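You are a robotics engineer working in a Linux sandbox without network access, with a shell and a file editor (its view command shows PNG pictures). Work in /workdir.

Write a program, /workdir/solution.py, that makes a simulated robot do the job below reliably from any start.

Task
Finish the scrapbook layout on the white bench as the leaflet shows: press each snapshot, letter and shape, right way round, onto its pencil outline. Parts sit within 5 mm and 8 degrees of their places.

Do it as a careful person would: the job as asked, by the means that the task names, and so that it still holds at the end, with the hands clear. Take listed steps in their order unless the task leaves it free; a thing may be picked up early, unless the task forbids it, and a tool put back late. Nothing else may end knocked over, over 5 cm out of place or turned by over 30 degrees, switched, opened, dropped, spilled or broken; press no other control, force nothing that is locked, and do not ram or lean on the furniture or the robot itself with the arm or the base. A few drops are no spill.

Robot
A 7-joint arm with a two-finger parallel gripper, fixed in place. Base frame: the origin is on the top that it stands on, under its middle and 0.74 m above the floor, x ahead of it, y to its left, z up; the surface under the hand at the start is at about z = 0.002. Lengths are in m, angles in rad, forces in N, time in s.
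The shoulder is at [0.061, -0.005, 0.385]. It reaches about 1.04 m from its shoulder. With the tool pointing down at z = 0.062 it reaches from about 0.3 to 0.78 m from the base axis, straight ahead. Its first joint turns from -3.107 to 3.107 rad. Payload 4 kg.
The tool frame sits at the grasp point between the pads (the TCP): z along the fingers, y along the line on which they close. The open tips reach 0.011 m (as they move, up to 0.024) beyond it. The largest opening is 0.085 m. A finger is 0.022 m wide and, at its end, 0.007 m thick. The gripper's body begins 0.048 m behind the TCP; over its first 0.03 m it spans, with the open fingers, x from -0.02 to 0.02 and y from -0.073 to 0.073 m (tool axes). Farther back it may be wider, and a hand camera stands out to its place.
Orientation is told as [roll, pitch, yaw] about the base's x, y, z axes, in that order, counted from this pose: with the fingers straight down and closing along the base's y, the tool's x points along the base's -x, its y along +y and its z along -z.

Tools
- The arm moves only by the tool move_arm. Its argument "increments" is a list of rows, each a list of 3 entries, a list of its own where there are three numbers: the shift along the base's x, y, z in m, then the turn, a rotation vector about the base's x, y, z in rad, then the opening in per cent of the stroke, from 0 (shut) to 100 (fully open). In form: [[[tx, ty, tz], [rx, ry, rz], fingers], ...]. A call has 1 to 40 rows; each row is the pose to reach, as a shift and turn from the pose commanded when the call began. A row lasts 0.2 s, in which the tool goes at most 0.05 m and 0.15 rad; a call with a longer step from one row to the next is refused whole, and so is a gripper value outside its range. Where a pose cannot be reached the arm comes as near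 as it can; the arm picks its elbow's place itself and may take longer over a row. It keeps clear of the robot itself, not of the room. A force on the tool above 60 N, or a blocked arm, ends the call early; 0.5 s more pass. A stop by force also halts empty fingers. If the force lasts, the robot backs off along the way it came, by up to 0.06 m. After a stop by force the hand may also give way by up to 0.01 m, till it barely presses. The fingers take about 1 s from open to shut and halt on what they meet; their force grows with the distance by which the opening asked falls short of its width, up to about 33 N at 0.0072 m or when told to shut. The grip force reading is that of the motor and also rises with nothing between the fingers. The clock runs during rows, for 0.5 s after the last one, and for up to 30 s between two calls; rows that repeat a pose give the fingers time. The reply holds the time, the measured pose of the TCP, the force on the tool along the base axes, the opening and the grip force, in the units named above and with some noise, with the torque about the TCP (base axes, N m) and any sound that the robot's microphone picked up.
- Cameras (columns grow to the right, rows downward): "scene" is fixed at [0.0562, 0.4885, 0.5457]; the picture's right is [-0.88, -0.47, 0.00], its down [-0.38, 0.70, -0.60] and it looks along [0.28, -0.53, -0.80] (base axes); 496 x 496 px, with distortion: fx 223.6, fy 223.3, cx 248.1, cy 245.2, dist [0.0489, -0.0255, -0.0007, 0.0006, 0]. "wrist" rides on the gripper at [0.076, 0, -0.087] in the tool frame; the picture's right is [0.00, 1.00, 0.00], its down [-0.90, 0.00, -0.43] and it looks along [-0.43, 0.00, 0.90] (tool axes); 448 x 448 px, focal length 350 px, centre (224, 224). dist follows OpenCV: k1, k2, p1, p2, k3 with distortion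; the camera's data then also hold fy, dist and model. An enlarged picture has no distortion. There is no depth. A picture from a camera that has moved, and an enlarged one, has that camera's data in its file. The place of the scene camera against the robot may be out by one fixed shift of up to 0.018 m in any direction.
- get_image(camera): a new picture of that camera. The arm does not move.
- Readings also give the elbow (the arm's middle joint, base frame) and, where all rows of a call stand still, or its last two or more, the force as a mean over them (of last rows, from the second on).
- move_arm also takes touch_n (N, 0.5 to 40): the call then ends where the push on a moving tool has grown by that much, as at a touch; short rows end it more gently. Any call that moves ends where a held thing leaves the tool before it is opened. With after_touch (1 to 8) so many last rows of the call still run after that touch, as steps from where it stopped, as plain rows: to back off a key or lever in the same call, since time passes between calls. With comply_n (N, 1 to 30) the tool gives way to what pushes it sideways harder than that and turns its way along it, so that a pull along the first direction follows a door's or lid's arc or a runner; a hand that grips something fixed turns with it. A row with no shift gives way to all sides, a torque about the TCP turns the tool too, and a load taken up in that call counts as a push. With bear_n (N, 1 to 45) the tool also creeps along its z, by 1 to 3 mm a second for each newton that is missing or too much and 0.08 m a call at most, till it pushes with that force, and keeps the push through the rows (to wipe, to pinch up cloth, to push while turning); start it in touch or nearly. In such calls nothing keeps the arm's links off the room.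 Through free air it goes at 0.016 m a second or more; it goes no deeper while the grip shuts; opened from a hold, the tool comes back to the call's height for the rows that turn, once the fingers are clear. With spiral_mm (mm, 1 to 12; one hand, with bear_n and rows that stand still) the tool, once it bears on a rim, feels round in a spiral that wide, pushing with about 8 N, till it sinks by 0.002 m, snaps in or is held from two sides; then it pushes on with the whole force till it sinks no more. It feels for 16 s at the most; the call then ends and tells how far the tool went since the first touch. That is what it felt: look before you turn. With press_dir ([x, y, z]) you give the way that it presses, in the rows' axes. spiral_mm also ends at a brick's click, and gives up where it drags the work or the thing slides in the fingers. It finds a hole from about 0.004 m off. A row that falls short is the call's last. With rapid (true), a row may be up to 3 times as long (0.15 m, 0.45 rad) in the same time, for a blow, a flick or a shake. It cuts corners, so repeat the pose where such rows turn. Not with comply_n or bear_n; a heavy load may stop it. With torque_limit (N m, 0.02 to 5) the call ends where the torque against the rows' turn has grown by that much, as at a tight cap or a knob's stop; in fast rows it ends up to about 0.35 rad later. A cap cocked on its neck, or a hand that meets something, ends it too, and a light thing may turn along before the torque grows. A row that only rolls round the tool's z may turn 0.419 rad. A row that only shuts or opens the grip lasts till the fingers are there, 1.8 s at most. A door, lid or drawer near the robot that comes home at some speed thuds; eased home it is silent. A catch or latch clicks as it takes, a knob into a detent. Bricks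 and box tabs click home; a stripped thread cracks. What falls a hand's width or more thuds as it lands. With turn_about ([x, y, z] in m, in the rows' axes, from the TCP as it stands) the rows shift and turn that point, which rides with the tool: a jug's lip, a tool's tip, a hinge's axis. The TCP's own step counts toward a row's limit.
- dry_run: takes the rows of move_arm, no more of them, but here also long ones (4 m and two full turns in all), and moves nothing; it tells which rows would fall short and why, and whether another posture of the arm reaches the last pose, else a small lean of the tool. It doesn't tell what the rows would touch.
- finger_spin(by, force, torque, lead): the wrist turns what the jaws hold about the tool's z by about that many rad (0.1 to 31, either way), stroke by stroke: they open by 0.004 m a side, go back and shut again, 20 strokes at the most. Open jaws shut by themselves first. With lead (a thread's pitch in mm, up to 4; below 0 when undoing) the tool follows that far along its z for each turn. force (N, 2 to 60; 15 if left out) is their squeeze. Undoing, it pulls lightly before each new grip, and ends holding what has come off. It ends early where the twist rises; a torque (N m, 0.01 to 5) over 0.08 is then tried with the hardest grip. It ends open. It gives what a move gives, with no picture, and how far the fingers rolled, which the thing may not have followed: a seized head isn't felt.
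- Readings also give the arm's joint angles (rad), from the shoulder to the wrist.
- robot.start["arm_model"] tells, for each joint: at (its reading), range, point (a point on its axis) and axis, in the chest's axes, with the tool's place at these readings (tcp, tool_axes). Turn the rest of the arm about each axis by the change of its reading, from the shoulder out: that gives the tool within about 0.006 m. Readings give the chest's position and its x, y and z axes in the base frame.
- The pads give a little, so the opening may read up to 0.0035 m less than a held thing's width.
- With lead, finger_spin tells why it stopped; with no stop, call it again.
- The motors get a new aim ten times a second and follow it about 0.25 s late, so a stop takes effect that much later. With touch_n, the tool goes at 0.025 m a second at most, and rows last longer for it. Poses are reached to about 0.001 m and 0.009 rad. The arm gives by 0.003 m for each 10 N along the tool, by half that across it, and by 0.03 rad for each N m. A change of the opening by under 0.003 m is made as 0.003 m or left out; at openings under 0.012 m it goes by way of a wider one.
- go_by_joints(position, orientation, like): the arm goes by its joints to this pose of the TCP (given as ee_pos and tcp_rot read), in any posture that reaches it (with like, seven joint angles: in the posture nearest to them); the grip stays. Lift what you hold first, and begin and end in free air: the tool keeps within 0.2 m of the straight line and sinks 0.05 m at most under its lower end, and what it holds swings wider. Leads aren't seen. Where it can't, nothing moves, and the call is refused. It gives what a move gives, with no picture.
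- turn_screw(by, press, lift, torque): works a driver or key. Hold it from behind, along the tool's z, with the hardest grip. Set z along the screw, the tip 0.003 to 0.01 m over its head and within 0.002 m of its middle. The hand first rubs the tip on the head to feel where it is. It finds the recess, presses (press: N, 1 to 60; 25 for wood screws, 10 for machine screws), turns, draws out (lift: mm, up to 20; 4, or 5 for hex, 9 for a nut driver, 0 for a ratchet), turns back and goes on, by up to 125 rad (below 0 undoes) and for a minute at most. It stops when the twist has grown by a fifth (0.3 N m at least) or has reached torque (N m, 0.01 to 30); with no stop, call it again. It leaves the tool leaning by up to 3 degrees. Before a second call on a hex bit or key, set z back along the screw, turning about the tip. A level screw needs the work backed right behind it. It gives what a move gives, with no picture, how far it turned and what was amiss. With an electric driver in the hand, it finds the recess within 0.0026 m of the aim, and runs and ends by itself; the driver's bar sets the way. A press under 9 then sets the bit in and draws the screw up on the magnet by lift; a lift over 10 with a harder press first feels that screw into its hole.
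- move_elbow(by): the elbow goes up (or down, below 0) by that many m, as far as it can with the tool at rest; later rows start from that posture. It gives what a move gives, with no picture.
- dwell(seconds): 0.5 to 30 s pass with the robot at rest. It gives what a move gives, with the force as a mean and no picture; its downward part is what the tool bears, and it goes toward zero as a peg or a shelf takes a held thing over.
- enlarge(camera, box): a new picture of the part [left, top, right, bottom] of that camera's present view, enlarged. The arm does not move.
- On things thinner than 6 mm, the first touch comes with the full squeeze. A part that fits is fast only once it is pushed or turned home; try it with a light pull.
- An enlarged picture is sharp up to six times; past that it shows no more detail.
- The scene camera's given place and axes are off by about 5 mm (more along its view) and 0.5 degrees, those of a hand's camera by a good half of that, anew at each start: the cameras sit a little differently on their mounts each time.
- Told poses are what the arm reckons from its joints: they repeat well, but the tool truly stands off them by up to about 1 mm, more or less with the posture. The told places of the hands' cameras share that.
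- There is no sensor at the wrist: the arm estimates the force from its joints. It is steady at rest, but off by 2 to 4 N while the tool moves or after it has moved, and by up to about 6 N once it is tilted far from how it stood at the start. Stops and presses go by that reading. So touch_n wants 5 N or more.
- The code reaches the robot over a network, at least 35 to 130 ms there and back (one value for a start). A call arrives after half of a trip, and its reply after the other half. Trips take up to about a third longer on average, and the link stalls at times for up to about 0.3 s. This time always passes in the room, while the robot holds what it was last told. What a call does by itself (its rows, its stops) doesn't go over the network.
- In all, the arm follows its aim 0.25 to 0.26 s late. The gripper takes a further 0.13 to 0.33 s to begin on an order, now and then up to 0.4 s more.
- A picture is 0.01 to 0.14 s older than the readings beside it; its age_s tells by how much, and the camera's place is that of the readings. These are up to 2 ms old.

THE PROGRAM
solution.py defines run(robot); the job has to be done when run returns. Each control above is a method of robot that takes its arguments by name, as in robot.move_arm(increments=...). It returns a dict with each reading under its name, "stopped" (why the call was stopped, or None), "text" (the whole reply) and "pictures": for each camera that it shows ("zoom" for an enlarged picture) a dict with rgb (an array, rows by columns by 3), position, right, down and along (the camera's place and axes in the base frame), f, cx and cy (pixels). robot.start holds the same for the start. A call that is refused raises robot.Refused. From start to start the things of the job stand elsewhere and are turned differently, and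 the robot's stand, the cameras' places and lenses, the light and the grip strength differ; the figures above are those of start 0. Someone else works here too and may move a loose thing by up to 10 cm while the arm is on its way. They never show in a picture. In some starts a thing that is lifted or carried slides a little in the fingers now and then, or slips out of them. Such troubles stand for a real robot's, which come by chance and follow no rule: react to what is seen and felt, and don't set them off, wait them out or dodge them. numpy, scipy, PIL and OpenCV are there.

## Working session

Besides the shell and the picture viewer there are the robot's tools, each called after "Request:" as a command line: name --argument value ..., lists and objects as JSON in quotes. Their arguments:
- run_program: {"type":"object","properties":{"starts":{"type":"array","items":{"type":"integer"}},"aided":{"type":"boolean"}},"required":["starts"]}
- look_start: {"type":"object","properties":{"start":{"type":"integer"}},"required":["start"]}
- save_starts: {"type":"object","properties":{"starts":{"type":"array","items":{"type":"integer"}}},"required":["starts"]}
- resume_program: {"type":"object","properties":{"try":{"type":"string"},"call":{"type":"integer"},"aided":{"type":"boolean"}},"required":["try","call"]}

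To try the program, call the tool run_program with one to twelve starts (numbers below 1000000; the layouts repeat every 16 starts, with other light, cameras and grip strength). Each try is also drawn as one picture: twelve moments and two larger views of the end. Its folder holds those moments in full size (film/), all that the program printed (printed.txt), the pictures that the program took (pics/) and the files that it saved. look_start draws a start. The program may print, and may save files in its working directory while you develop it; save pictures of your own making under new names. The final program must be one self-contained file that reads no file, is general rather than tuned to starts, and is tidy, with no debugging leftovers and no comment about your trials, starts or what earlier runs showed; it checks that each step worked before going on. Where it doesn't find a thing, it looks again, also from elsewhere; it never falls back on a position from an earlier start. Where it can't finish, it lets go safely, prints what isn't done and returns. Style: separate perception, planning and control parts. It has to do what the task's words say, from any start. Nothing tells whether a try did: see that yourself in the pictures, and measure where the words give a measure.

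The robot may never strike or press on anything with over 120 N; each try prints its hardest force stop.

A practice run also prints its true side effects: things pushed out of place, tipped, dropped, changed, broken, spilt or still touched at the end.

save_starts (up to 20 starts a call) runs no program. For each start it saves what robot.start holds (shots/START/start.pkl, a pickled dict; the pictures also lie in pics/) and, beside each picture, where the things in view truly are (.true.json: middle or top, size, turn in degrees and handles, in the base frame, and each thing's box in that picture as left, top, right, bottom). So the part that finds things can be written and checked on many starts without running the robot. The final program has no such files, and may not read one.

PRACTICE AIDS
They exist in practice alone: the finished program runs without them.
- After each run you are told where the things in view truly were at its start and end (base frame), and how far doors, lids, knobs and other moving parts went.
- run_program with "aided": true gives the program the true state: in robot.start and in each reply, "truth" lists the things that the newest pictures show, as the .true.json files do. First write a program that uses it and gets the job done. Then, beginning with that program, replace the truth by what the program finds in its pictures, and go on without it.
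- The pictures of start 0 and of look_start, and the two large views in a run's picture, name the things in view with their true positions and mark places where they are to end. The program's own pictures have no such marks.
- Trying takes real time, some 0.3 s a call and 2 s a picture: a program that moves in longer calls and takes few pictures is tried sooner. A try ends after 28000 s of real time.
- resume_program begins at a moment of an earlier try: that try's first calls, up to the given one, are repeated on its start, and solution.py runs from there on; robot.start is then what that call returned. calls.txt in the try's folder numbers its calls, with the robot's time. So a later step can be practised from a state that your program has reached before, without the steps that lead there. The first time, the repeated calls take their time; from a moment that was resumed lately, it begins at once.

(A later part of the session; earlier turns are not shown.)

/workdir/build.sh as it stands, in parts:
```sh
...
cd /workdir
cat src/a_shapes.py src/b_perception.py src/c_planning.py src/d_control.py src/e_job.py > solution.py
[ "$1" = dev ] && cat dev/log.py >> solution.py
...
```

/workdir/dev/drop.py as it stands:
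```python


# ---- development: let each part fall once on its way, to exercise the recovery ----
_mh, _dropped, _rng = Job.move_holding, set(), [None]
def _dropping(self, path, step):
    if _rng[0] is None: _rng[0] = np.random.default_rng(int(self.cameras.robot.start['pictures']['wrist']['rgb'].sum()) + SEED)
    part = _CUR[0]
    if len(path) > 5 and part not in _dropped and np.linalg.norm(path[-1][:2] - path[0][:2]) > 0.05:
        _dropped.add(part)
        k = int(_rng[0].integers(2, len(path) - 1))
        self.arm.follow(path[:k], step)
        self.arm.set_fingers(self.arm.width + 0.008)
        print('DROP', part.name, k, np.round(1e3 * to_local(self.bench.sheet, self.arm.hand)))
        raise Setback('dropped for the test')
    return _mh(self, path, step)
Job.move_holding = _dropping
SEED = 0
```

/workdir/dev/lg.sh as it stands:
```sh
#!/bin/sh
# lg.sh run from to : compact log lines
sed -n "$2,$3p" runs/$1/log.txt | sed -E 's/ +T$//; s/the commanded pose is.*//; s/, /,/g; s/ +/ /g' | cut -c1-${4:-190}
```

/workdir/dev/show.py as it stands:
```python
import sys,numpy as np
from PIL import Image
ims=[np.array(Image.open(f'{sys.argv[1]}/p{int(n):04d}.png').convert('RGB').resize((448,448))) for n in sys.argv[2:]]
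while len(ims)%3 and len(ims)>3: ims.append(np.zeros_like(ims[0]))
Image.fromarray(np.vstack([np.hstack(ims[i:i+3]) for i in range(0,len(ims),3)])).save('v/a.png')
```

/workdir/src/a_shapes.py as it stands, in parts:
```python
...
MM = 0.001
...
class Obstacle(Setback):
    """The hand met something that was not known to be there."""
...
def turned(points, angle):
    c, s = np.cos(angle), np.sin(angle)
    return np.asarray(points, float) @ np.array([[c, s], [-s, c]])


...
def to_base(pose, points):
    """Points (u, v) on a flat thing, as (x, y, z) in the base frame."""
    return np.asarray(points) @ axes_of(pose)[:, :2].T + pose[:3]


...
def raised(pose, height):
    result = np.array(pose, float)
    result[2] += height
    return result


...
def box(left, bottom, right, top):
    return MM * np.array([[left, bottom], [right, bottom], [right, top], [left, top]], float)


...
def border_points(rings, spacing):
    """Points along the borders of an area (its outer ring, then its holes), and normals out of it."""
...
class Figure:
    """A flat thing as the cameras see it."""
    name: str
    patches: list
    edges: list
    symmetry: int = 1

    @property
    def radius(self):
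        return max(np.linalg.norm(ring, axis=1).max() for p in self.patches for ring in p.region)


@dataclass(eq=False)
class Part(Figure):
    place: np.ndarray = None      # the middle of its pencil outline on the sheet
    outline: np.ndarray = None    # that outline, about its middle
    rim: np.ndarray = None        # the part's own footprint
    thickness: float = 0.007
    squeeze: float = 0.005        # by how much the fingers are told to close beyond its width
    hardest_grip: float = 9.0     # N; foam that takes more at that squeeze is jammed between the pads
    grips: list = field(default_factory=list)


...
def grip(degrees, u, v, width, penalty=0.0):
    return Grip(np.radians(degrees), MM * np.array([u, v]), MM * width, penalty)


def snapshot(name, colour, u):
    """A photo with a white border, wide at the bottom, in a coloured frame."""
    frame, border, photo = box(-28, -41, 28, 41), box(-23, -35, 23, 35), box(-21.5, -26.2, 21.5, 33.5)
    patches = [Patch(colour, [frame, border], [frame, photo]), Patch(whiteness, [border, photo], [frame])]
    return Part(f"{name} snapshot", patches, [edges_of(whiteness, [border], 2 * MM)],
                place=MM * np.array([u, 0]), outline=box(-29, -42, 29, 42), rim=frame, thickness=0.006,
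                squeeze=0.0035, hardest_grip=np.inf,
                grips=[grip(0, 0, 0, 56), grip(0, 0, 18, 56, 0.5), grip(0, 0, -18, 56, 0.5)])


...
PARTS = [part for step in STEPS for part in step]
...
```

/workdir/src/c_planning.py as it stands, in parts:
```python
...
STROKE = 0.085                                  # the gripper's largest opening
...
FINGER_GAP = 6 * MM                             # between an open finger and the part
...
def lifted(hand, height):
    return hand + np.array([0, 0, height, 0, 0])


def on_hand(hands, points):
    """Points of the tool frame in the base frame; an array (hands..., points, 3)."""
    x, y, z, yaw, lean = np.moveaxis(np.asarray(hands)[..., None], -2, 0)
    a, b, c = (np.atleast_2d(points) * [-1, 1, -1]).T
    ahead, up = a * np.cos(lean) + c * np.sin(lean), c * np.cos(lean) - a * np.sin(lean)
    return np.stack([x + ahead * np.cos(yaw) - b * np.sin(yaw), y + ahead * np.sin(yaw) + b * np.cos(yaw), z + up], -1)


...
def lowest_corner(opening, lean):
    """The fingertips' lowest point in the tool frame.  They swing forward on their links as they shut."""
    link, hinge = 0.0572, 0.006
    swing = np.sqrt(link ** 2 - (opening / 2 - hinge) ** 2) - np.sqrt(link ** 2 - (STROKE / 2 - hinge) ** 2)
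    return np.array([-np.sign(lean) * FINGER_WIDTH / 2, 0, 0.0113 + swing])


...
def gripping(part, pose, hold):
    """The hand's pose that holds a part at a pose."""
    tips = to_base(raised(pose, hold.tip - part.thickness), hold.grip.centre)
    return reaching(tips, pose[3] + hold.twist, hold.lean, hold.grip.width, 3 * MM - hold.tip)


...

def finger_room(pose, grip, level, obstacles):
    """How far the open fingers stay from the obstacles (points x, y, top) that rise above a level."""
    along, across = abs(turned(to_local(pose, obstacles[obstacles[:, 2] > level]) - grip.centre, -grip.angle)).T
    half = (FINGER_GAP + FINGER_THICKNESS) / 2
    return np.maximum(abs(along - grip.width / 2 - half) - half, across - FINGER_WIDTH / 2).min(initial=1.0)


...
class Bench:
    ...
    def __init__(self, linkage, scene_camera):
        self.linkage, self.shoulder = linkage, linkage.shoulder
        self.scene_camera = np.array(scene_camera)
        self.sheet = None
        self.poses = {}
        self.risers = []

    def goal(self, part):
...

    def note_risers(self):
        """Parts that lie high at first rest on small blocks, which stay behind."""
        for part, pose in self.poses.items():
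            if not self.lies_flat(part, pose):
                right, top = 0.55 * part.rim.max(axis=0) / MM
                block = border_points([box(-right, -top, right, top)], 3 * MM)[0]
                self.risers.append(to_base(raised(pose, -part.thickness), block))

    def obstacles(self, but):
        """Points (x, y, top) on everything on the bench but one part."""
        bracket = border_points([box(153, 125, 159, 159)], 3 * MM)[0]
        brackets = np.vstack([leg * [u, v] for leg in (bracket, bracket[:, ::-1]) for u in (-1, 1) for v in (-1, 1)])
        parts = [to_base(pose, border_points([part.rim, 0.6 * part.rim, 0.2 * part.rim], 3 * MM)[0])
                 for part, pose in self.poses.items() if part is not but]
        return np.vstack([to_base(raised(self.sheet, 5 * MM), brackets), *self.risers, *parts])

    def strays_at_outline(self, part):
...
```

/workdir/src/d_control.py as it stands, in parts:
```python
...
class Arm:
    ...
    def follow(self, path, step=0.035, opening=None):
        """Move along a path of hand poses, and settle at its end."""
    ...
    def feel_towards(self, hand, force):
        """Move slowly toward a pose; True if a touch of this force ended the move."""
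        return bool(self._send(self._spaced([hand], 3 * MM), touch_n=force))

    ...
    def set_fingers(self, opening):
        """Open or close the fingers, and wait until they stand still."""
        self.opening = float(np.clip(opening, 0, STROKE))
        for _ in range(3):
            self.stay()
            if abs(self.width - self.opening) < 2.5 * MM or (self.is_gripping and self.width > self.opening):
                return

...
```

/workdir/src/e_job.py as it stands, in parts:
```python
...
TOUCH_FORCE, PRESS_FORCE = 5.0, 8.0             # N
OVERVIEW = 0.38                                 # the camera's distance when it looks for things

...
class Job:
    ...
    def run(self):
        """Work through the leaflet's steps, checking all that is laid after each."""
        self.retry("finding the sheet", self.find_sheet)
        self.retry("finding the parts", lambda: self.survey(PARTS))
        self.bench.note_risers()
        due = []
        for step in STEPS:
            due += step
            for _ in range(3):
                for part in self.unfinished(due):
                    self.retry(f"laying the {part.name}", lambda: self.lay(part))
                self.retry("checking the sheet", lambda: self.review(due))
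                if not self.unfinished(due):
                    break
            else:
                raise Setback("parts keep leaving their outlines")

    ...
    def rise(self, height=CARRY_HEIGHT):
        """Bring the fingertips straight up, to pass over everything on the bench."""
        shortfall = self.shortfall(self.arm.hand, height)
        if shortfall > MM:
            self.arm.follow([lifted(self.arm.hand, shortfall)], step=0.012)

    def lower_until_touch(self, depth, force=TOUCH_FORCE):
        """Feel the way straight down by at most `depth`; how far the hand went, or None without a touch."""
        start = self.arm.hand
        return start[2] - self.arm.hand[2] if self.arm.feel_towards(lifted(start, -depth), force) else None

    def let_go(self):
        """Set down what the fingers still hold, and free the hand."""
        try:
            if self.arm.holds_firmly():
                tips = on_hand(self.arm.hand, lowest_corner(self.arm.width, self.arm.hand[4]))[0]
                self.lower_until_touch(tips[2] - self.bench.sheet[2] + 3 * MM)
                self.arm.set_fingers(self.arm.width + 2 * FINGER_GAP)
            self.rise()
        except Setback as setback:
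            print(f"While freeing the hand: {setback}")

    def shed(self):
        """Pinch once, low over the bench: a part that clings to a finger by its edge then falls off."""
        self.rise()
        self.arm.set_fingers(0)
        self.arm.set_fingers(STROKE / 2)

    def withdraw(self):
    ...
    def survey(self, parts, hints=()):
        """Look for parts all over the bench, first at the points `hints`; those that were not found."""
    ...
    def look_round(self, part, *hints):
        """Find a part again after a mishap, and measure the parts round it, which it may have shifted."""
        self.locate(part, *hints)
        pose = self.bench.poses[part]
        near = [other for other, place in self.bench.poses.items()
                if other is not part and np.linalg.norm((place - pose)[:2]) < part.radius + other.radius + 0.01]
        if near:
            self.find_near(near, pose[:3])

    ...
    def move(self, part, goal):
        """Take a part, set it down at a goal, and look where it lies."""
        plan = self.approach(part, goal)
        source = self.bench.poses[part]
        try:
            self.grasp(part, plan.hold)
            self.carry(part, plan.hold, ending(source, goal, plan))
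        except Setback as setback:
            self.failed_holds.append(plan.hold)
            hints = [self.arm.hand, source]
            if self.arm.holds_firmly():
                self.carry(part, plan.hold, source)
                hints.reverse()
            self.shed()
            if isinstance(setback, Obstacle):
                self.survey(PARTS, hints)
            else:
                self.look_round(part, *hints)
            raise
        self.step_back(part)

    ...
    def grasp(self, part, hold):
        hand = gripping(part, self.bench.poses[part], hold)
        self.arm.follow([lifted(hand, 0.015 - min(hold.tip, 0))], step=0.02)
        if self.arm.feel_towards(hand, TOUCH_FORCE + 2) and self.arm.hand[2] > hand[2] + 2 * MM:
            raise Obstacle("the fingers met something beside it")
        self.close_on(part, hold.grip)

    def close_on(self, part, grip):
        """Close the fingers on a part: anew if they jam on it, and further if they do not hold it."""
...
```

Request:
resume_program --try "020_start13" --call 501 --aided true

```text
start 13: the program ran to its end; ended at 805 s after 13 calls; force stops 0; side effects: none; picture: runs/021_start13/film.png
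truly, at the start (base frame, m): foam sticker c middle [0.318, 0.411, 0.014], turned -90.0 degrees; foam sticker r middle [0.396, 0.477, 0.014], turned -90.0 degrees; foam sticker o middle [0.24, 0.345, 0.014], turned -90.0 degrees; foam sticker p middle [0.318, 0.477, 0.014], turned -90.0 degrees; foam sticker f middle [0.24, 0.477, 0.014], turned -90.0 degrees; foam sticker u middle [0.396, 0.411, 0.014], turned -90.0 degrees; foam sticker n middle [0.318, 0.345, 0.014], turned -90.0 degrees; teal framed snapshot middle [0.39, -0.162, 0.014], turned -90.0 degrees; pink framed snapshot middle [0.27, -0.115, 0.014], turned -90.0 degrees; green framed snapshot middle [0.27, -0.21, 0.014], turned -90.0 degrees; red foam heart middle [0.237, 0.411, 0.014], turned -90.0 degrees; blue foam flower middle [0.396, 0.345, 0.015], turned -90.0 degrees; pencil marked layout sheet middle [0.31, 0.12, 0.004], turned -90.0 degrees
truly, at the end (base frame, m): foam sticker c middle [0.384, 0.286, 0.007], turned -127.0 degrees; foam sticker r middle [0.418, 0.19, 0.008], turned -91.0 degrees; foam sticker o middle [0.418, 0.15, 0.008], turned -92.0 degrees; foam sticker p middle [0.418, 0.111, 0.008], turned -91.0 degrees; foam sticker f middle [0.24, 0.477, 0.014], turned -90.0 degrees; foam sticker u middle [0.396, 0.411, 0.014], turned -90.0 degrees; foam sticker n middle [0.318, 0.345, 0.014], turned -90.0 degrees; teal framed snapshot middle [0.311, 0.208, 0.007], turned -90.0 degrees; pink framed snapshot middle [0.311, 0.121, 0.007], turned -90.0 degrees; green framed snapshot middle [0.309, 0.033, 0.007], turned -90.0 degrees; red foam heart middle [0.237, 0.411, 0.014], turned -90.0 degrees; blue foam flower middle [0.396, 0.345, 0.015], turned -90.0 degrees; pencil marked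 layout sheet middle [0.311, 0.12, 0.004], turned -90.0 degrees; scrapbook layout leaflet middle [0.579, 0.12, 0.133], turned -90.0 degrees
  pic 1 [('cker c', [0.395, 0.281, 0.021], -86.0, 54)]
793.7 [0.3874, 0.2829, 0.0777] [-1.4, -1.1, 0.0] w43.5 f0.0 
  pic 2 [('cker c', [0.405, 0.282, 0.041], -90.0, 87)]
796.0 [0.3874, 0.2827, 0.0775] [-1.3, -1.1, 0.0] w4.9 f41.5 
797.2 [0.3874, 0.2827, 0.0775] [-1.4, -1.1, 0.0] w4.9 f41.9 
  pic 3 [('cker c', [0.387, 0.282, 0.038], -90.0, 90)]
799.4 [0.3873, 0.2827, 0.0775] [-1.3, -0.9, -0.1] w44.0 f0.0 
  pic 4 [('cker c', [0.384, 0.286, 0.007], -127.0, 2)]
801.6 [0.3873, 0.2827, 0.0775] [-1.5, -1.1, -0.1] w0.0 f36.2 
802.9 [0.3873, 0.2827, 0.0775] [-1.5, -1.2, 0.0] w0.0 f36.3 
  pic 5 [('cker c', [0.384, 0.286, 0.007], -127.0, 2)]
805.1 [0.3873, 0.2827, 0.0774] [-1.5, -1.0, -0.2] w44.0 f0.0 
  pic 6 [('cker c', [0.384, 0.286, 0.007], -127.0, 2)]
```

```bash
cd /workdir && python3 - <<'E'
import re
def sub(f, a, b):
    s = open(f).read(); assert s.count(a) == 1, (f, a, s.count(a)); open(f, 'w').write(s.replace(a, b))
A, C, E = 'src/a_shapes.py', 'src/c_planning.py', 'src/e_job.py'
sub(A, """    thickness: float = 0.007
""", """    thickness: float = 0.007
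    block: tuple = (20, 24)       # mm; the size of the block on which it is set out
""")
sub(A, """rim=frame, thickness=0.006,
                squeeze=0.0035,""", """rim=frame, thickness=0.006,
                block=(36, 60), squeeze=0.0035,""")
sub(C, """def finger_room(""", """def filled(ring):
    \"\"\"Points on the border of an area about the origin, and within it.\"\"\"
    return border_points([ring, 0.6 * ring, 0.2 * ring], 3 * MM)[0]


def finger_room(""")
sub(C, """        self.risers = []
""", """        self.blocks = []
        self.felt = []
""")
sub(C, """    def note_risers(self):""", """    def note_blocks(self):""")
sub(C, """                right, top = 0.55 * part.rim.max(axis=0) / MM
                block = border_points([box(-right, -top, right, top)], 3 * MM)[0]
                self.risers.append(to_base(raised(pose, -part.thickness), block))
""", """                block = box(-0.5, -0.5, 0.5, 0.5) * part.block
                self.blocks.append(to_base(raised(pose, -part.thickness), filled(block)))

    def note_felt(self, part, grip, height):
        \"\"\"Something unseen stands up to a height under one of the open fingers.\"\"\"
        aside = turned([grip.width / 2 + FINGER_GAP, 0], grip.angle)
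        self.felt += [np.append(point[:2], height) for point in to_base(self.poses[part], grip.centre + [aside, -aside])]
""")
sub(C, """        parts = [to_base(pose, border_points([part.rim, 0.6 * part.rim, 0.2 * part.rim], 3 * MM)[0])
                 for part, pose in self.poses.items() if part is not but]
        return np.vstack([to_base(raised(self.sheet, 5 * MM), brackets), *self.risers, *parts])
""", """        parts = [to_base(pose, filled(part.rim)) for part, pose in self.poses.items() if part is not but]
        return np.vstack([to_base(raised(self.sheet, 5 * MM), brackets), *self.blocks, *self.felt, *parts])

    def neighbours(self, part, point, gap):
        \"\"\"The other parts that come within a gap of a part at a point.\"\"\"
        return [other for other, pose in self.poses.items()
                if other is not part and np.linalg.norm(pose[:2] - point[:2]) < part.radius + other.radius + gap]
""")
sub(E, "self.bench.note_risers()", "self.bench.note_blocks()")
sub(E, '''        """Pinch once, low over the bench: a part that clings to a finger by its edge then falls off."""
        self.rise()
        self.arm.set_fingers(0)
        self.arm.set_fingers(STROKE / 2)
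''', '''        """Pinch until the fingers shut on nothing: a part that clings to one by its edge then falls off."""
        self.rise(HANGING_ROOM)
        for _ in range(3):
            self.arm.set_fingers(0)
            was_empty = self.arm.width < 2 * MM
            self.arm.set_fingers(STROKE / 2)
            if was_empty:
                return
''')
sub(E, """OVERVIEW = 0.38  """, """HANGING_ROOM = 0.05                             # under the fingertips, for a part that hangs from them
OVERVIEW = 0.38  """)
sub(E, """        pose = self.bench.poses[part]
        near = [other for other, place in self.bench.poses.items()
                if other is not part and np.linalg.norm((place - pose)[:2]) < part.radius + other.radius + 0.01]
        if near:
""", """        pose = self.bench.poses[part]
        near = self.bench.neighbours(part, pose, 0.01)
        if near:
""")
sub(E, """            self.shed()
            if isinstance(setback, Obstacle):
                self.survey(PARTS, hints)
            else:
                self.look_round(part, *hints)
            raise
""", """            self.shed()
            self.look_round(part, *hints)
            if isinstance(setback, Obstacle):
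                self.survey(self.bench.neighbours(part, place, 0.1), [place])
            raise
""")
sub(E, """            hints = [self.arm.hand, source]
""", """            place = self.arm.hand
            hints = [place, source]
""")
sub(E, """        hand = gripping(part, self.bench.poses[part], hold)
        self.arm.follow([lifted(hand, 0.015 - min(hold.tip, 0))], step=0.02)
        if self.arm.feel_towards(hand, TOUCH_FORCE + 2) and self.arm.hand[2] > hand[2] + 2 * MM:
            raise Obstacle("the fingers met something beside it")
        self.close_on(part, hold.grip)
""", """        \"\"\"Feel the way down on either side of a part, and close the fingers on it.\"\"\"
        arm, hand = self.arm, gripping(part, self.bench.poses[part], hold)
        arm.follow([lifted(hand, 0.015 - min(hold.tip, 0))], step=0.02)
        for force in (TOUCH_FORCE + 2, TOUCH_FORCE):
            if not arm.feel_towards(hand, force) or arm.hand[2] < hand[2] + 2 * MM:
                self.close_on(part, hold.grip)
                return self.bench.felt.clear()
        self.bench.note_felt(part, hold.grip, self.tips()[2])
        raise Obstacle("the fingers met something beside it")
""")
sub(E, """                tips = on_hand(self.arm.hand, lowest_corner(self.arm.width, self.arm.hand[4]))[0]
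                self.lower_until_touch(tips[2] - self.bench.sheet[2] + 3 * MM)
""", """                self.lower_until_touch(self.arm.tip_height - self.bench.sheet[2] + 3 * MM)
""")
sub(E, "self.tips()[2]", "arm.tip_height")
sub('src/d_control.py', """    @property
    def is_gripping(self):""", """    @property
    def tip_height(self):
        return on_hand(self.hand, lowest_corner(self.width, self.hand[4]))[0, 2]

    @property
    def is_gripping(self):""")
E
grep -n "risers" -r src dev/*.py | head; ./build.sh dev && cat dev/drop.py >> solution.py
```

```text
dev/t10.py:11:    b.note_risers()
dev/t4.py:10:    b.note_risers(); now=np.array(st['ee_pos']+[0,0]); q=np.array(st['joint angles']); print('SHEET',S)
1631 solution.py
```

Request:
run_program --starts '[10,11,13,14]' --aided true

```text
start 10: the program ran to its end; ended at 1350 s after 777 calls; force stops 0; side effects: none; picture: runs/022_start10/film.png
truly, at the start (base frame, m): foam sticker c middle [0.318, 0.461, 0.014], turned -90.0 degrees; foam sticker r middle [0.396, 0.527, 0.014], turned -90.0 degrees; foam sticker o middle [0.24, 0.395, 0.014], turned -90.0 degrees; foam sticker p middle [0.318, 0.527, 0.014], turned -90.0 degrees; foam sticker f middle [0.24, 0.527, 0.014], turned -90.0 degrees; foam sticker u middle [0.396, 0.461, 0.014], turned -90.0 degrees; foam sticker n middle [0.318, 0.395, 0.014], turned -90.0 degrees; teal framed snapshot middle [0.39, -0.112, 0.014], turned -90.0 degrees; pink framed snapshot middle [0.27, -0.065, 0.014], turned -90.0 degrees; green framed snapshot middle [0.27, -0.16, 0.014], turned -90.0 degrees; red foam heart middle [0.237, 0.461, 0.014], turned -90.0 degrees; blue foam flower middle [0.396, 0.395, 0.015], turned -90.0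 degrees; scrapbook layout leaflet middle [0.579, 0.17, 0.133], turned -90.0 degrees; pencil marked layout sheet middle [0.31, 0.17, 0.004], turned -90.0 degrees
truly, at the end (base frame, m): foam sticker c middle [0.318, 0.461, 0.014], turned -90.0 degrees; foam sticker r middle [0.396, 0.527, 0.014], turned -90.0 degrees; foam sticker o middle [0.24, 0.395, 0.014], turned -90.0 degrees; foam sticker p middle [0.318, 0.527, 0.014], turned -90.0 degrees; foam sticker f middle [0.24, 0.527, 0.014], turned -90.0 degrees; foam sticker u middle [0.396, 0.461, 0.014], turned -90.0 degrees; foam sticker n middle [0.318, 0.395, 0.014], turned -90.0 degrees; teal framed snapshot middle [0.39, -0.112, 0.014], turned -90.0 degrees; pink framed snapshot middle [0.27, -0.065, 0.014], turned -90.0 degrees; green framed snapshot middle [0.291, -0.107, 0.015], turned -90.0 degrees; red foam heart middle [0.237, 0.461, 0.014], turned -90.0 degrees; blue foam flower middle [0.396, 0.395, 0.015], turned -90.0 degrees; pencil marked layout sheet middle [0.31, 0.17, 0.004], turned -90.0 degrees; scrapbook layout leaflet middle [0.579, 0.17, 0.133], turned -90.0 degrees
DROP green snapshot 8 [275. -17.]
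While laying the green snapshot: dropped for the test
While laying the green snapshot: the green snapshot stays hemmed in
While laying the green snapshot: the green snapshot stays hemmed in
While laying the green snapshot: the green snapshot stays hemmed in
While laying the green snapshot: the green snapshot stays hemmed in
While laying the green snapshot: the green snapshot stays hemmed in
While laying the green snapshot: the green snapshot stays hemmed in
While laying the green snapshot: the green snapshot stays hemmed in
Giving up: laying the green snapshot failed
Not done: green snapshot, pink snapshot, teal snapshot, letter P, letter O, letter R, letter C, letter N, letter U, letter F, flower, heart
real 1240 cpu 174 calls 777

start 11: the program ran to its end; ended at 1392 s after 935 calls; force stops 0; side effects: none; picture: runs/022_start11/film.png
truly, at the start (base frame, m): foam sticker c middle [0.318, 0.411, 0.014], turned -90.0 degrees; foam sticker r middle [0.396, 0.477, 0.014], turned -90.0 degrees; foam sticker o middle [0.24, 0.345, 0.014], turned -90.0 degrees; foam sticker p middle [0.318, 0.477, 0.014], turned -90.0 degrees; foam sticker f middle [0.24, 0.477, 0.014], turned -90.0 degrees; foam sticker u middle [0.396, 0.411, 0.014], turned -90.0 degrees; foam sticker n middle [0.318, 0.345, 0.014], turned -90.0 degrees; teal framed snapshot middle [0.39, -0.162, 0.014], turned -90.0 degrees; pink framed snapshot middle [0.27, -0.115, 0.014], turned -90.0 degrees; green framed snapshot middle [0.27, -0.21, 0.014], turned -90.0 degrees; red foam heart middle [0.237, 0.411, 0.014], turned -90.0 degrees; blue foam flower middle [0.396, 0.345, 0.015], turned -90.0 degrees; scrapbook layout leaflet middle [0.579, 0.12, 0.133], turned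 -90.0 degrees; pencil marked layout sheet middle [0.31, 0.12, 0.004], turned -90.0 degrees
truly, at the end (base frame, m): foam sticker c middle [0.417, 0.227, 0.008], turned -89.0 degrees; foam sticker r middle [0.417, 0.188, 0.008], turned -92.0 degrees; foam sticker o middle [0.417, 0.148, 0.008], turned -91.0 degrees; foam sticker p middle [0.417, 0.109, 0.008], turned -90.0 degrees; foam sticker f middle [0.204, 0.092, 0.008], turned -90.0 degrees; foam sticker u middle [0.203, 0.052, 0.008], turned -90.0 degrees; foam sticker n middle [0.203, 0.013, 0.008], turned -90.0 degrees; teal framed snapshot middle [0.311, 0.208, 0.007], turned -90.0 degrees; pink framed snapshot middle [0.31, 0.118, 0.007], turned -88.0 degrees; green framed snapshot middle [0.309, 0.032, 0.007], turned -90.0 degrees; red foam heart middle [0.414, 0.019, 0.007], turned -90.0 degrees; blue foam flower middle [0.205, 0.21, 0.008], turned -90.0 degrees; pencil marked layout sheet middle [0.31, 0.12, 0.004], turned -90.0 degrees; scrapbook layout leaflet middle [0.579, 0.12, 0.133], turned -90.0 degrees
DROP green snapshot 24 [149.   3.]
While laying the green snapshot: dropped for the test
DROP pink snapshot 15 [125. -19.]
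While laying the pink snapshot: dropped for the test
DROP teal snapshot 4 [245.  73.]
While laying the teal snapshot: dropped for the test
DROP letter P 23 [-92.  80.]
While laying the letter P: dropped for the test
DROP letter O 24 [-74.  65.]
While laying the letter O: dropped for the test
DROP letter R 13 [-246.   93.]
While laying the letter R: dropped for the test
DROP letter C 8 [-248.   30.]
While laying the letter C: dropped for the test
DROP letter N 16 [-64. -50.]
While laying the letter N: dropped for the test
DROP letter U 10 [-188.   27.]
While laying the letter U: dropped for the test
DROP letter F 26 [ -44. -101.]
While laying the letter F: dropped for the test
DROP flower 25 [-117.  -68.]
While laying the flower: dropped for the test
DROP heart 4 [-252.  -48.]
While laying the heart: dropped for the test
All parts are pressed onto their outlines.
real 1308 cpu 111 calls 935

start 13: the program ran to its end; ended at 1959 s after 1219 calls; force stops 0; side effects: none; picture: runs/022_start13/film.png
truly, at the start (base frame, m): foam sticker c middle [0.318, 0.411, 0.014], turned -90.0 degrees; foam sticker r middle [0.396, 0.477, 0.014], turned -90.0 degrees; foam sticker o middle [0.24, 0.345, 0.014], turned -90.0 degrees; foam sticker p middle [0.318, 0.477, 0.014], turned -90.0 degrees; foam sticker f middle [0.24, 0.477, 0.014], turned -90.0 degrees; foam sticker u middle [0.396, 0.411, 0.014], turned -90.0 degrees; foam sticker n middle [0.318, 0.345, 0.014], turned -90.0 degrees; teal framed snapshot middle [0.39, -0.162, 0.014], turned -90.0 degrees; pink framed snapshot middle [0.27, -0.115, 0.014], turned -90.0 degrees; green framed snapshot middle [0.27, -0.21, 0.014], turned -90.0 degrees; red foam heart middle [0.237, 0.411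, 0.014], turned -90.0 degrees; blue foam flower middle [0.396, 0.345, 0.015], turned -90.0 degrees; pencil marked layout sheet middle [0.31, 0.12, 0.004], turned -90.0 degrees
truly, at the end (base frame, m): foam sticker c middle [0.417, 0.23, 0.008], turned -91.0 degrees; foam sticker r middle [0.416, 0.188, 0.008], turned -91.0 degrees; foam sticker o middle [0.418, 0.149, 0.008], turned -90.0 degrees; foam sticker p middle [0.415, 0.109, 0.008], turned -91.0 degrees; foam sticker f middle [0.204, 0.092, 0.008], turned -90.0 degrees; foam sticker u middle [0.204, 0.052, 0.008], turned -90.0 degrees; foam sticker n middle [0.204, 0.012, 0.008], turned -90.0 degrees; teal framed snapshot middle [0.31, 0.209, 0.007], turned -90.0 degrees; pink framed snapshot middle [0.31, 0.119, 0.007], turned -90.0 degrees; green framed snapshot middle [0.31, 0.031, 0.007], turned -90.0 degrees; red foam heart middle [0.413, 0.02, 0.007], turned -89.0 degrees; blue foam flower middle [0.203, 0.21, 0.008], turned -90.0 degrees; pencil marked layout sheet middle [0.31, 0.12, 0.004], turned -90.0 degrees; scrapbook layout leaflet middle [0.579, 0.12, 0.133], turned -90.0 degrees
DROP green snapshot 13 [234. -22.]
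While laying the green snapshot: dropped for the test
DROP pink snapshot 22 [ 71. -10.]
While laying the pink snapshot: dropped for the test
DROP teal snapshot 5 [233.  69.]
While laying the teal snapshot: dropped for the test
DROP letter P 3 [-337.   14.]
While laying the letter P: dropped for the test
DROP letter O 7 [-186.  -35.]
While laying the letter O: dropped for the test
While laying the letter O: stopped in row 10: the held thing left the tool; the commanded pose is now the measured one
DROP letter R 18 [-197.   97.]
While laying the letter R: dropped for the test
DROP letter C 3 [-278.   14.]
While laying the letter C: dropped for the test
DROP letter N 29 [ 79. -99.]
While laying the letter N: dropped for the test
DROP letter U 20 [-68. -36.]
While laying the letter U: dropped for the test
DROP letter F 17 [-159.  -90.]
While laying the letter F: dropped for the test
DROP flower 8 [-193.   41.]
While laying the flower: dropped for the test
DROP heart 16 [-95.  22.]
While laying the heart: dropped for the test
While laying the heart: the heart stays hemmed in
While laying the heart: the heart stays hemmed in
All parts are pressed onto their outlines.
real 1714 cpu 152 calls 1219

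start 14: the program ran to its end; ended at 1510 s after 1044 calls; force stops 0; side effects: none; picture: runs/022_start14/film.png
truly, at the start (base frame, m): foam sticker c middle [0.318, 0.411, 0.014], turned -90.0 degrees; foam sticker r middle [0.396, 0.477, 0.014], turned -90.0 degrees; foam sticker o middle [0.24, 0.345, 0.014], turned -90.0 degrees; foam sticker p middle [0.318, 0.477, 0.014], turned -90.0 degrees; foam sticker f middle [0.24, 0.477, 0.014], turned -90.0 degrees; foam sticker u middle [0.396, 0.411, 0.014], turned -90.0 degrees; foam sticker n middle [0.318, 0.345, 0.014], turned -90.0 degrees; teal framed snapshot middle [0.39, -0.162, 0.014], turned -90.0 degrees; pink framed snapshot middle [0.27, -0.115, 0.014], turned -90.0 degrees; green framed snapshot middle [0.27, -0.21, 0.014], turned -90.0 degrees; red foam heart middle [0.237, 0.411, 0.014], turned -90.0 degrees; blue foam flower middle [0.396, 0.345, 0.015], turned -90.0 degrees; scrapbook layout leaflet middle [0.579, 0.12, 0.133], turned -90.0 degrees; pencil marked layout sheet middle [0.31, 0.12, 0.004], turned -90.0 degrees
truly, at the end (base frame, m): foam sticker c middle [0.417, 0.229, 0.008], turned -90.0 degrees; foam sticker r middle [0.418, 0.19, 0.008], turned -90.0 degrees; foam sticker o middle [0.418, 0.15, 0.008], turned -89.0 degrees; foam sticker p middle [0.418, 0.11, 0.008], turned -90.0 degrees; foam sticker f middle [0.205, 0.093, 0.008], turned -90.0 degrees; foam sticker u middle [0.204, 0.053, 0.008], turned -90.0 degrees; foam sticker n middle [0.204, 0.013, 0.008], turned -91.0 degrees; teal framed snapshot middle [0.311, 0.208, 0.007], turned -90.0 degrees; pink framed snapshot middle [0.31, 0.12, 0.007], turned -91.0 degrees; green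 framed snapshot middle [0.31, 0.032, 0.007], turned -90.0 degrees; red foam heart middle [0.413, 0.02, 0.007], turned -90.0 degrees; blue foam flower middle [0.203, 0.211, 0.008], turned -90.0 degrees; pencil marked layout sheet middle [0.31, 0.12, 0.004], turned -90.0 degrees; scrapbook layout leaflet middle [0.579, 0.12, 0.133], turned -90.0 degrees
DROP green snapshot 22 [166.   3.]
While laying the green snapshot: dropped for the test
DROP pink snapshot 6 [196. -31.]
While laying the pink snapshot: dropped for the test
DROP teal snapshot 9 [183.  59.]
While laying the teal snapshot: dropped for the test
DROP letter P 14 [-202.   50.]
While laying the letter P: dropped for the test
DROP letter O 14 [-140.    6.]
While laying the letter O: dropped for the test
DROP letter R 25 [-130.  102.]
While laying the letter R: dropped for the test
DROP letter C 9 [-242.   34.]
While laying the letter C: dropped for the test
While laying the letter C: the fingers met something beside it
DROP letter N 20 [-19. -65.]
While laying the letter N: dropped for the test
DROP letter U 11 [-176.   21.]
While laying the letter U: dropped for the test
While laying the letter F: stopped in row 9: the held thing left the tool; the commanded pose is now the measured one
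DROP flower 11 [-180.   22.]
While laying the flower: dropped for the test
DROP heart 19 [-56.  41.]
While laying the heart: dropped for the test
While laying the heart: stopped in row 3: the held thing left the tool; the commanded pose is now the measured one
All parts are pressed onto their outlines.
real 1390 cpu 130 calls 1044
```

```bash
cd /workdir && n=$(grep -n "DROP green" runs/022_start10/log.txt | cut -d: -f1); dev/lg.sh 022_start10 $n $((n+150)) 150 | grep -E "^>|triang|T \[|While|TRUTH|pic get" | sed -E 's/ q \[.*//' | head -70
```

```text
> survey 
 #80 pic get_image
 #84 pic get_image
 triang green snapshot [ 0.2915 -0.106 0.0186 4.7143 0.3405 0.0062] tiltdeg 19.5 err [-0.5 -1. -9.4 0.1] tilt 20
 #88 pic get_image
 #93 pic get_image
 triang teal snapshot [ 0.3894 -0.1114 0.017 4.7138 -0.0044 0.0024] tiltdeg 0.3 err [-0.6 0.6 -0. 0.1] tilt 0
While laying the green snapshot: dropped for the test
> let_go
> lay green snapshot
> push green snapshot
 #99 t174.8 n11T [0.2385,-0.1071,0.0375] [0.002,0.297,-1.562] F [0.9,-3.2,2.2] w 0.0 30.9
> survey 
 #104 pic get_image
 #108 pic get_image
 triang green snapshot [ 0.2914 -0.1062 0.018 4.7118 0.3399 0.0049] tiltdeg 19.5 err [ -0.6 -1.2 -10. -0. ] tilt 20
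 #112 pic get_image
 #117 pic get_image
 triang teal snapshot [ 0.3894 -0.1113 0.0182 4.714 -0.0117 0.0002] tiltdeg 0.7 err [-0.6 0.7 1.2 0.1] tilt 0
> push green snapshot
 #123 t216.5 n11T [0.2383,-0.1074,0.0374] [0.0,0.295,-1.567] F [-0.5,-1.1,1.8] w 0.0 29.9
> survey 
 #128 pic get_image
 #132 pic get_image
 triang green snapshot [ 0.2915 -0.1062 0.0191 4.7132 0.3424 0.0025] tiltdeg 19.6 err [-0.5 -0.2 -8.9 0. ] tilt 20
 #136 pic get_image
 #141 pic get_image
 triang teal snapshot [ 0.3893 -0.1112 0.0182 4.7135 -0.0105 0.0017] tiltdeg 0.6 err [-0.7 0.8 1.2 0.1] tilt 0
> push green snapshot
 #147 t258.0 n11T [0.2383,-0.1073,0.0373] [0.003,0.302,-1.569] F [-0.4,-3.4,0.4] w 0.0 27.6
> survey 
 #152 pic get_image
 #156 pic get_image
 triang green snapshot [ 0.2915 -0.1065 0.0179 4.712 0.3382 0.0059] tiltdeg 19.4 err [ -0.5 -0.5 -10.1 -0. ] tilt 20
 #160 pic get_image
 #165 pic get_image
 triang teal snapshot [ 0.3893 -0.1115 0.0172 4.7141 -0.0156 -0.0018] tiltdeg 0.9 err [-0.7 0.5 0.2 0.1] tilt 0
> push green snapshot
 #171 t299.7 n11T [0.2387,-0.1071,0.0377] [0.0,0.298,-1.564] F [0.5,-2.4,0.9] w 0.0 31.4
> survey 
 #176 pic get_image
```

```bash
cd /workdir && python3 dev/show.py runs/022_start10 80 81 85 88 104 105; n=$(grep -n "DROP green" runs/022_start10/log.txt | cut -d: -f1); dev/lg.sh 022_start10 $((n+8)) $((n+45)) 170 | sed -E 's/ q \[.*//'
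```

```text
 #80 pic get_image
 #81 pic enlarge
 sight6 green snapshot [ 0.2915 -0.106 0.0189 4.7141 0.3421 0.0009] like 0.93 share 1.00 dguess [-1. -1.1 4.8 -0. ] err [-0.5 -1. -9.1 0.1] tilt 20
 #82 t146.6 J0.01 [0.3896,-0.0921,0.2767] [-0.007,-0.201,-2.997] F [-1.6,-4.0,-0.6] w 0.0847 0.0
 #83 t147.6 n2 [0.3894,-0.0918,0.2781] [0.007,-0.199,-3.0] F [-0.3,-3.7,-1.6] w 0.0847 0.1
 #84 pic get_image
 #85 pic enlarge
 sight6 green snapshot [ 0.2925 -0.1058 0.0204 4.7154 0.349 -0.0016] like 0.92 share 1.00 dguess [1. 0.2 1.5 0.1] err [ 0.5 -0.8 -7.6 0.2] tilt 20
 triang green snapshot [ 0.2915 -0.106 0.0186 4.7143 0.3405 0.0062] tiltdeg 19.5 err [-0.5 -1. -9.4 0.1] tilt 20
 #86 t152.1 J0.06 [0.2549,-0.1114,0.2926] [-0.004,0.298,-3.002] F [1.8,-3.8,-0.5] w 0.0847 0.1
 #87 t153.1 n2 [0.2549,-0.1114,0.2926] [0.003,0.304,-2.999] F [1.5,-4.1,-0.2] w 0.0847 0.0
 #88 pic get_image
 #89 pic enlarge
 sight6 pink snapshot [ 0.2695 -0.0646 0.0182 4.7129 0.012 -0.0098] like 0.66 share 0.72 dguess [ 0.5 -1.1 -0.3 -0.1] err [-0.5 0.4 1.2 0. ] tilt 0
 #90 pic enlarge
 sight6 teal snapshot [ 0.3889 -0.1112 0.0189 4.7139 0.0006 0.0091] like 0.87 share 1.00 dguess [-0.1 -0.2 0.3 0. ] err [-1.1 0.8 1.9 0.1] tilt 0
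 #91 t158.4 J0.03 [0.4066,-0.1087,0.2946] [0.002,0.098,-2.997] F [-1.0,-2.4,-0.2] w 0.0847 0.1
 #92 t159.5 n2 [0.4072,-0.108,0.296] [0.002,0.099,-3.006] F [-1.4,-2.6,-0.1] w 0.0847 0.1
 #93 pic get_image
 #94 pic enlarge
 sight6 teal snapshot [ 0.3901 -0.1115 0.0195 4.7143 -0.0009 -0.0095] like 0.88 share 1.00 dguess [ 1.2 -0.3 0.6 0. ] err [0.1 0.5 2.5 0.1] tilt 0
 triang teal snapshot [ 0.3894 -0.1114 0.017 4.7138 -0.0044 0.0024] tiltdeg 0.3 err [-0.6 0.6 -0. 0.1] tilt 0
While laying the green snapshot: dropped for the test
> let_go
 #95 t161.4 n3 [0.4071,-0.108,0.2958] [0.002,0.099,-3.006] F [-1.4,-2.6,-0.2] w 0.0847 0.1
> lay green snapshot
> push green snapshot
 #96 t169.3 J0.23 [0.2385,-0.1073,0.0693] [-0.003,0.302,-1.573] F [1.7,-3.9,-0.9] w 0.0847 0.0
 #97 t170.9 n2 [0.2383,-0.1068,0.0603] [0.002,0.297,-1.562] F [1.6,-2.8,0.0] w 0.0 1.1
 #98 t172.1 n3 [0.2384,-0.107,0.0604] [0.002,0.297,-1.562] F [1.6,-2.9,0.0] w 0.0 30.6
 #99 t174.8 n11T [0.2385,-0.1071,0.0375] [0.002,0.297,-1.562] F [0.9,-3.2,2.2] w 0.0 30.9
 #100 t176.0 n3 [0.2385,-0.1069,0.0552] [0.002,0.297,-1.56] F [-0.1,-2.6,-1.1] w 0.0 31.1
> survey 
 #101 t177.2 n3 [0.2386,-0.1069,0.0697] [0.002,0.297,-1.56] F [0.3,-3.8,-1.4] w 0.0 31.3
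 #102 t180.4 J0.04 [0.2797,-0.136,0.2886] [-0.002,0.298,-2.199] F [-0.9,-2.1,-2.9] w 0.0 30.6
 #103 t181.9 n2 [0.2789,-0.1356,0.2875] [0.003,0.298,-2.199] F [-0.5,-2.6,-0.7] w 0.0773 0.1
 #104 pic get_image
 #105 pic enlarge
```

View /workdir/v/a.png

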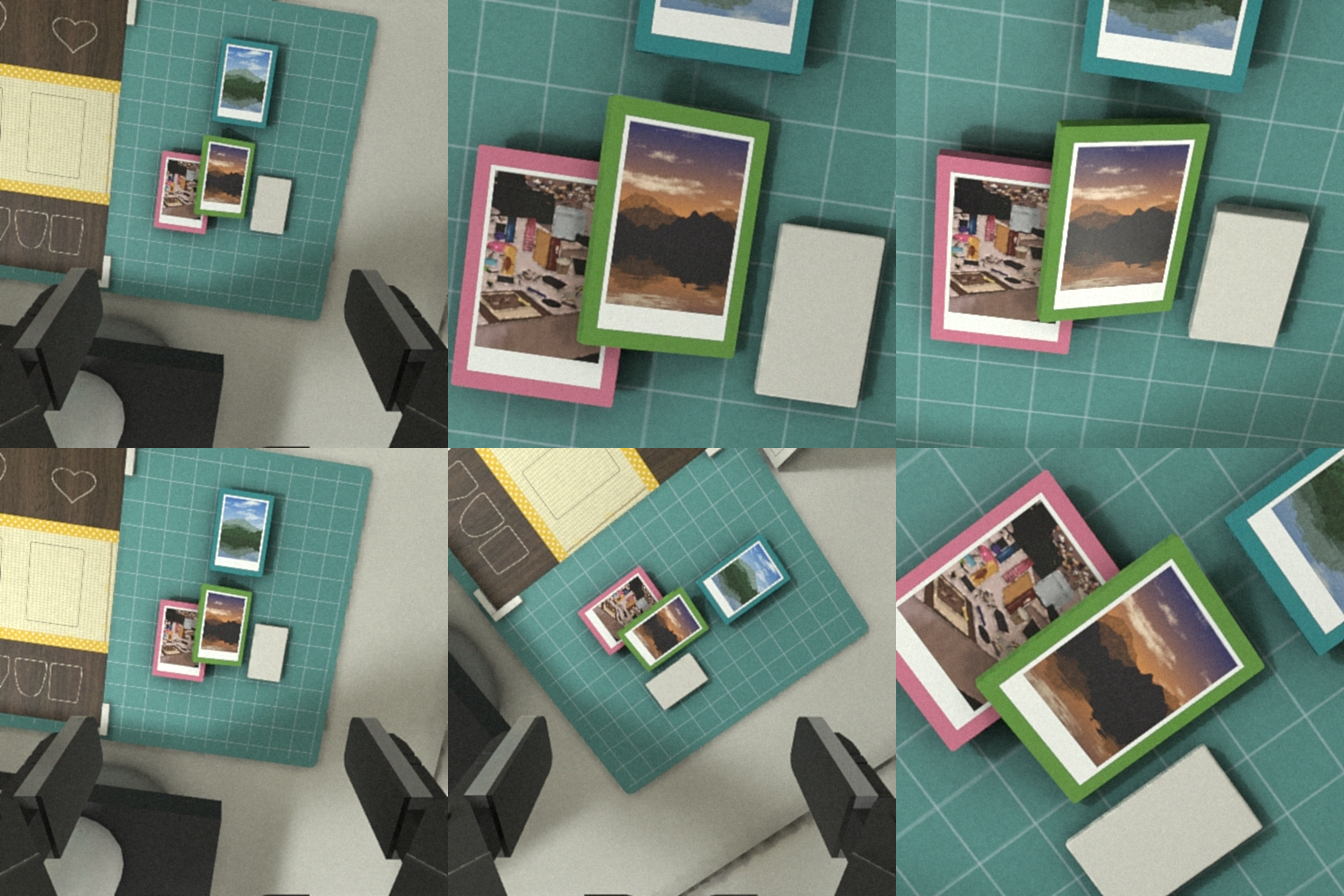

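```bash
cd /workdir && n=$(grep -n "DROP heart" runs/022_start13/log.txt | cut -d: -f1); dev/lg.sh 022_start13 $n $((n+420)) 150 | grep -E "^> (push|grasp)|triang heart|T \[|While|TRUTH" | sed -E 's/ q \[.*//; s/ w 0.*//' | head -70
```

```text
 triang heart [ 0.3268 0.2238 0.0142 4.8548 -0.147 -0.0582] tiltdeg 9.1 err [ 0.8 -0.2 -2.8 0.2] tilt 0
While laying the heart: dropped for the test
> push heart
 #903 t1442.2 n11T [0.3318,0.1903,0.0356] [-0.002,0.005,-3.002] F [0.0,-0.1,1.7]
 #904 t1445.8 n15T [0.3253,0.234,0.0355] [-0.002,0.005,-3.002] F [0.0,0.1,0.3]
 triang heart [ 0.3197 0.2492 0.0085 5.432 -0.1036 -0.1085] tiltdeg 8.6 err [ 0.7 -0.8 -2.5 0.2] tilt 0
> push heart
 #927 t1492.0 n11T [0.3405,0.2663,0.0289] [0.0,-0.002,2.292] F [-0.3,0.3,1.1]
 TRUTH moved teal framed snapshot [0.31,0.207,0.007] -90.0 -> [0.308,0.2,0.007] -92.0 0
 #928 t1494.1 n7T [0.3256,0.2538,0.0291] [0.0,0.0,2.292] F [0.7,0.2,0.1]
 triang heart [ 0.3079 0.2417 0.0091 5.4441 -0.1128 -0.057 ] tiltdeg 7.2 err [ 0.9 -0.3 -1.9 -0.1] tilt 0
> push heart
 #951 t1541.5 n11T [0.3281,0.2597,0.0293] [0.002,-0.002,2.307] F [0.1,-1.0,0.8]
 TRUTH moved teal framed snapshot [0.308,0.2,0.007] -92.0 -> [0.306,0.193,0.007] -91.0 0
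 #952 t1543.6 n7T [0.3142,0.2476,0.029] [0.002,-0.002,2.307] F [-0.3,0.7,-0.3]
 triang heart [ 0.2978 0.2341 0.0095 5.4642 -0.1131 -0.0263] tiltdeg 6.7 err [ 0.8 0.1 -1.5 0.1] tilt 0
> push heart
 #975 t1590.9 n11T [0.3185,0.2521,0.0297] [0.002,0.0,2.316] F [-0.4,-0.2,1.3]
 TRUTH moved teal framed snapshot [0.306,0.193,0.007] -91.0 -> [0.303,0.186,0.007] -88.0 0
 #976 t1593.0 n7T [0.3043,0.2388,0.0301] [0.002,0.0,2.316] F [-0.7,0.4,1.5]
 triang heart [ 0.2859 0.2269 0.0086 5.4746 -0.1061 -0.0604] tiltdeg 7.0 err [ 0.9 -0.1 -2.4 0.7] tilt 0
While laying the heart: the heart stays hemmed in
> push heart
 #1000 t1641.5 n11T [0.3057,0.2459,0.0292] [0.002,0.0,2.333] F [-1.2,-0.5,0.5]
 TRUTH moved teal framed snapshot [0.303,0.186,0.007] -88.0 -> [0.302,0.18,0.007] -84.0 0
 #1001 t1643.6 n7T [0.2917,0.2331,0.029] [0.002,0.0,2.333] F [1.1,0.0,1.0]
 triang heart [ 0.2746 0.2197 0.0092 5.4869 -0.123 -0.0463] tiltdeg 7.5 err [ 0.6 -0.3 -1.8 0.4] tilt 0
> push heart
 #1024 t1690.7 n11T [0.2935,0.2391,0.0289] [-0.003,0.0,2.346] F [0.0,-0.7,1.5]
 TRUTH moved teal framed snapshot [0.302,0.18,0.007] -84.0 -> [0.297,0.18,0.007] -82.0 0
 #1025 t1692.7 n7T [0.2803,0.226,0.0288] [-0.003,0.0,2.347] F [1.2,0.9,2.1]
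 triang heart [ 0.2586 0.2171 0.0094 5.4946 -0.076 -0.0054] tiltdeg 4.4 err [ 0.6 0.1 -1.6 -0.2] tilt 0
> push heart
 #1050 t1735.6 n11T [0.2785,0.2363,0.0297] [0.004,-0.003,-0.782] F [-0.7,-0.1,0.8]
 TRUTH moved teal framed snapshot [0.297,0.18,0.007] -81.0 -> [0.292,0.183,0.007] -75.0 0
 #1051 t1737.6 n7T [0.2644,0.2225,0.03] [0.004,-0.003,-0.782] F [-1.1,0.5,0.7]
 triang heart [ 0.242 0.2145 0.0109 5.5087 -0.0025 -0.0044] tiltdeg 0.3 err [ 1. -0.5 -0.1 -0.4] tilt 0
> push heart
 #1076 t1780.8 n11T [0.2249,0.246,0.0292] [0.004,-0.002,-2.352] F [0.1,0.2,0.8]
 TRUTH moved teal framed snapshot [0.292,0.183,0.007] -75.0 -> [0.306,0.175,0.007] -90.0 0
 #1077 t1783.0 n7T [0.2381,0.2322,0.0296] [0.002,-0.002,-2.352] F [0.2,0.4,0.3]
 triang heart [0.264 0.2158 0.0107 6.0991 0.0035 0.0041] tiltdeg 0.3 err [ 1. -0.2 -0.3 -0.5] tilt 0
While laying the heart: the heart stays hemmed in
> grasp heart grip 0 twist -7.85 lean 0.1 tip 0.4
 #1105 t1820.2 n6T [0.2647,0.2215,0.0283] [0.004,0.099,-1.754] F [-1.4,-0.7,1.4]
 #1112 t1830.8 n4T [0.4191,0.02,0.028] [-0.002,0.103,-3.124] F [0.2,-0.1,1.2]
 #1120 t1840.2 n5T [0.4132,0.0193,0.0347] [-0.004,0.0,-3.122] F [0.0,-0.3,1.4]
> push teal snapshot
 #1152 t1878.5 n11T [0.361,0.1751,0.0292] [-0.004,0.0,-1.571] F [-0.7,0.6,0.2]
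 TRUTH moved teal framed snapshot [0.307,0.175,0.007] -90.0 -> [0.27,0.175,0.007] -90.0 0
 #1153 t1882.1 n15T [0.3174,0.1752,0.0291] [-0.002,0.002,-1.571] F [0.5,0.6,0.4]
```

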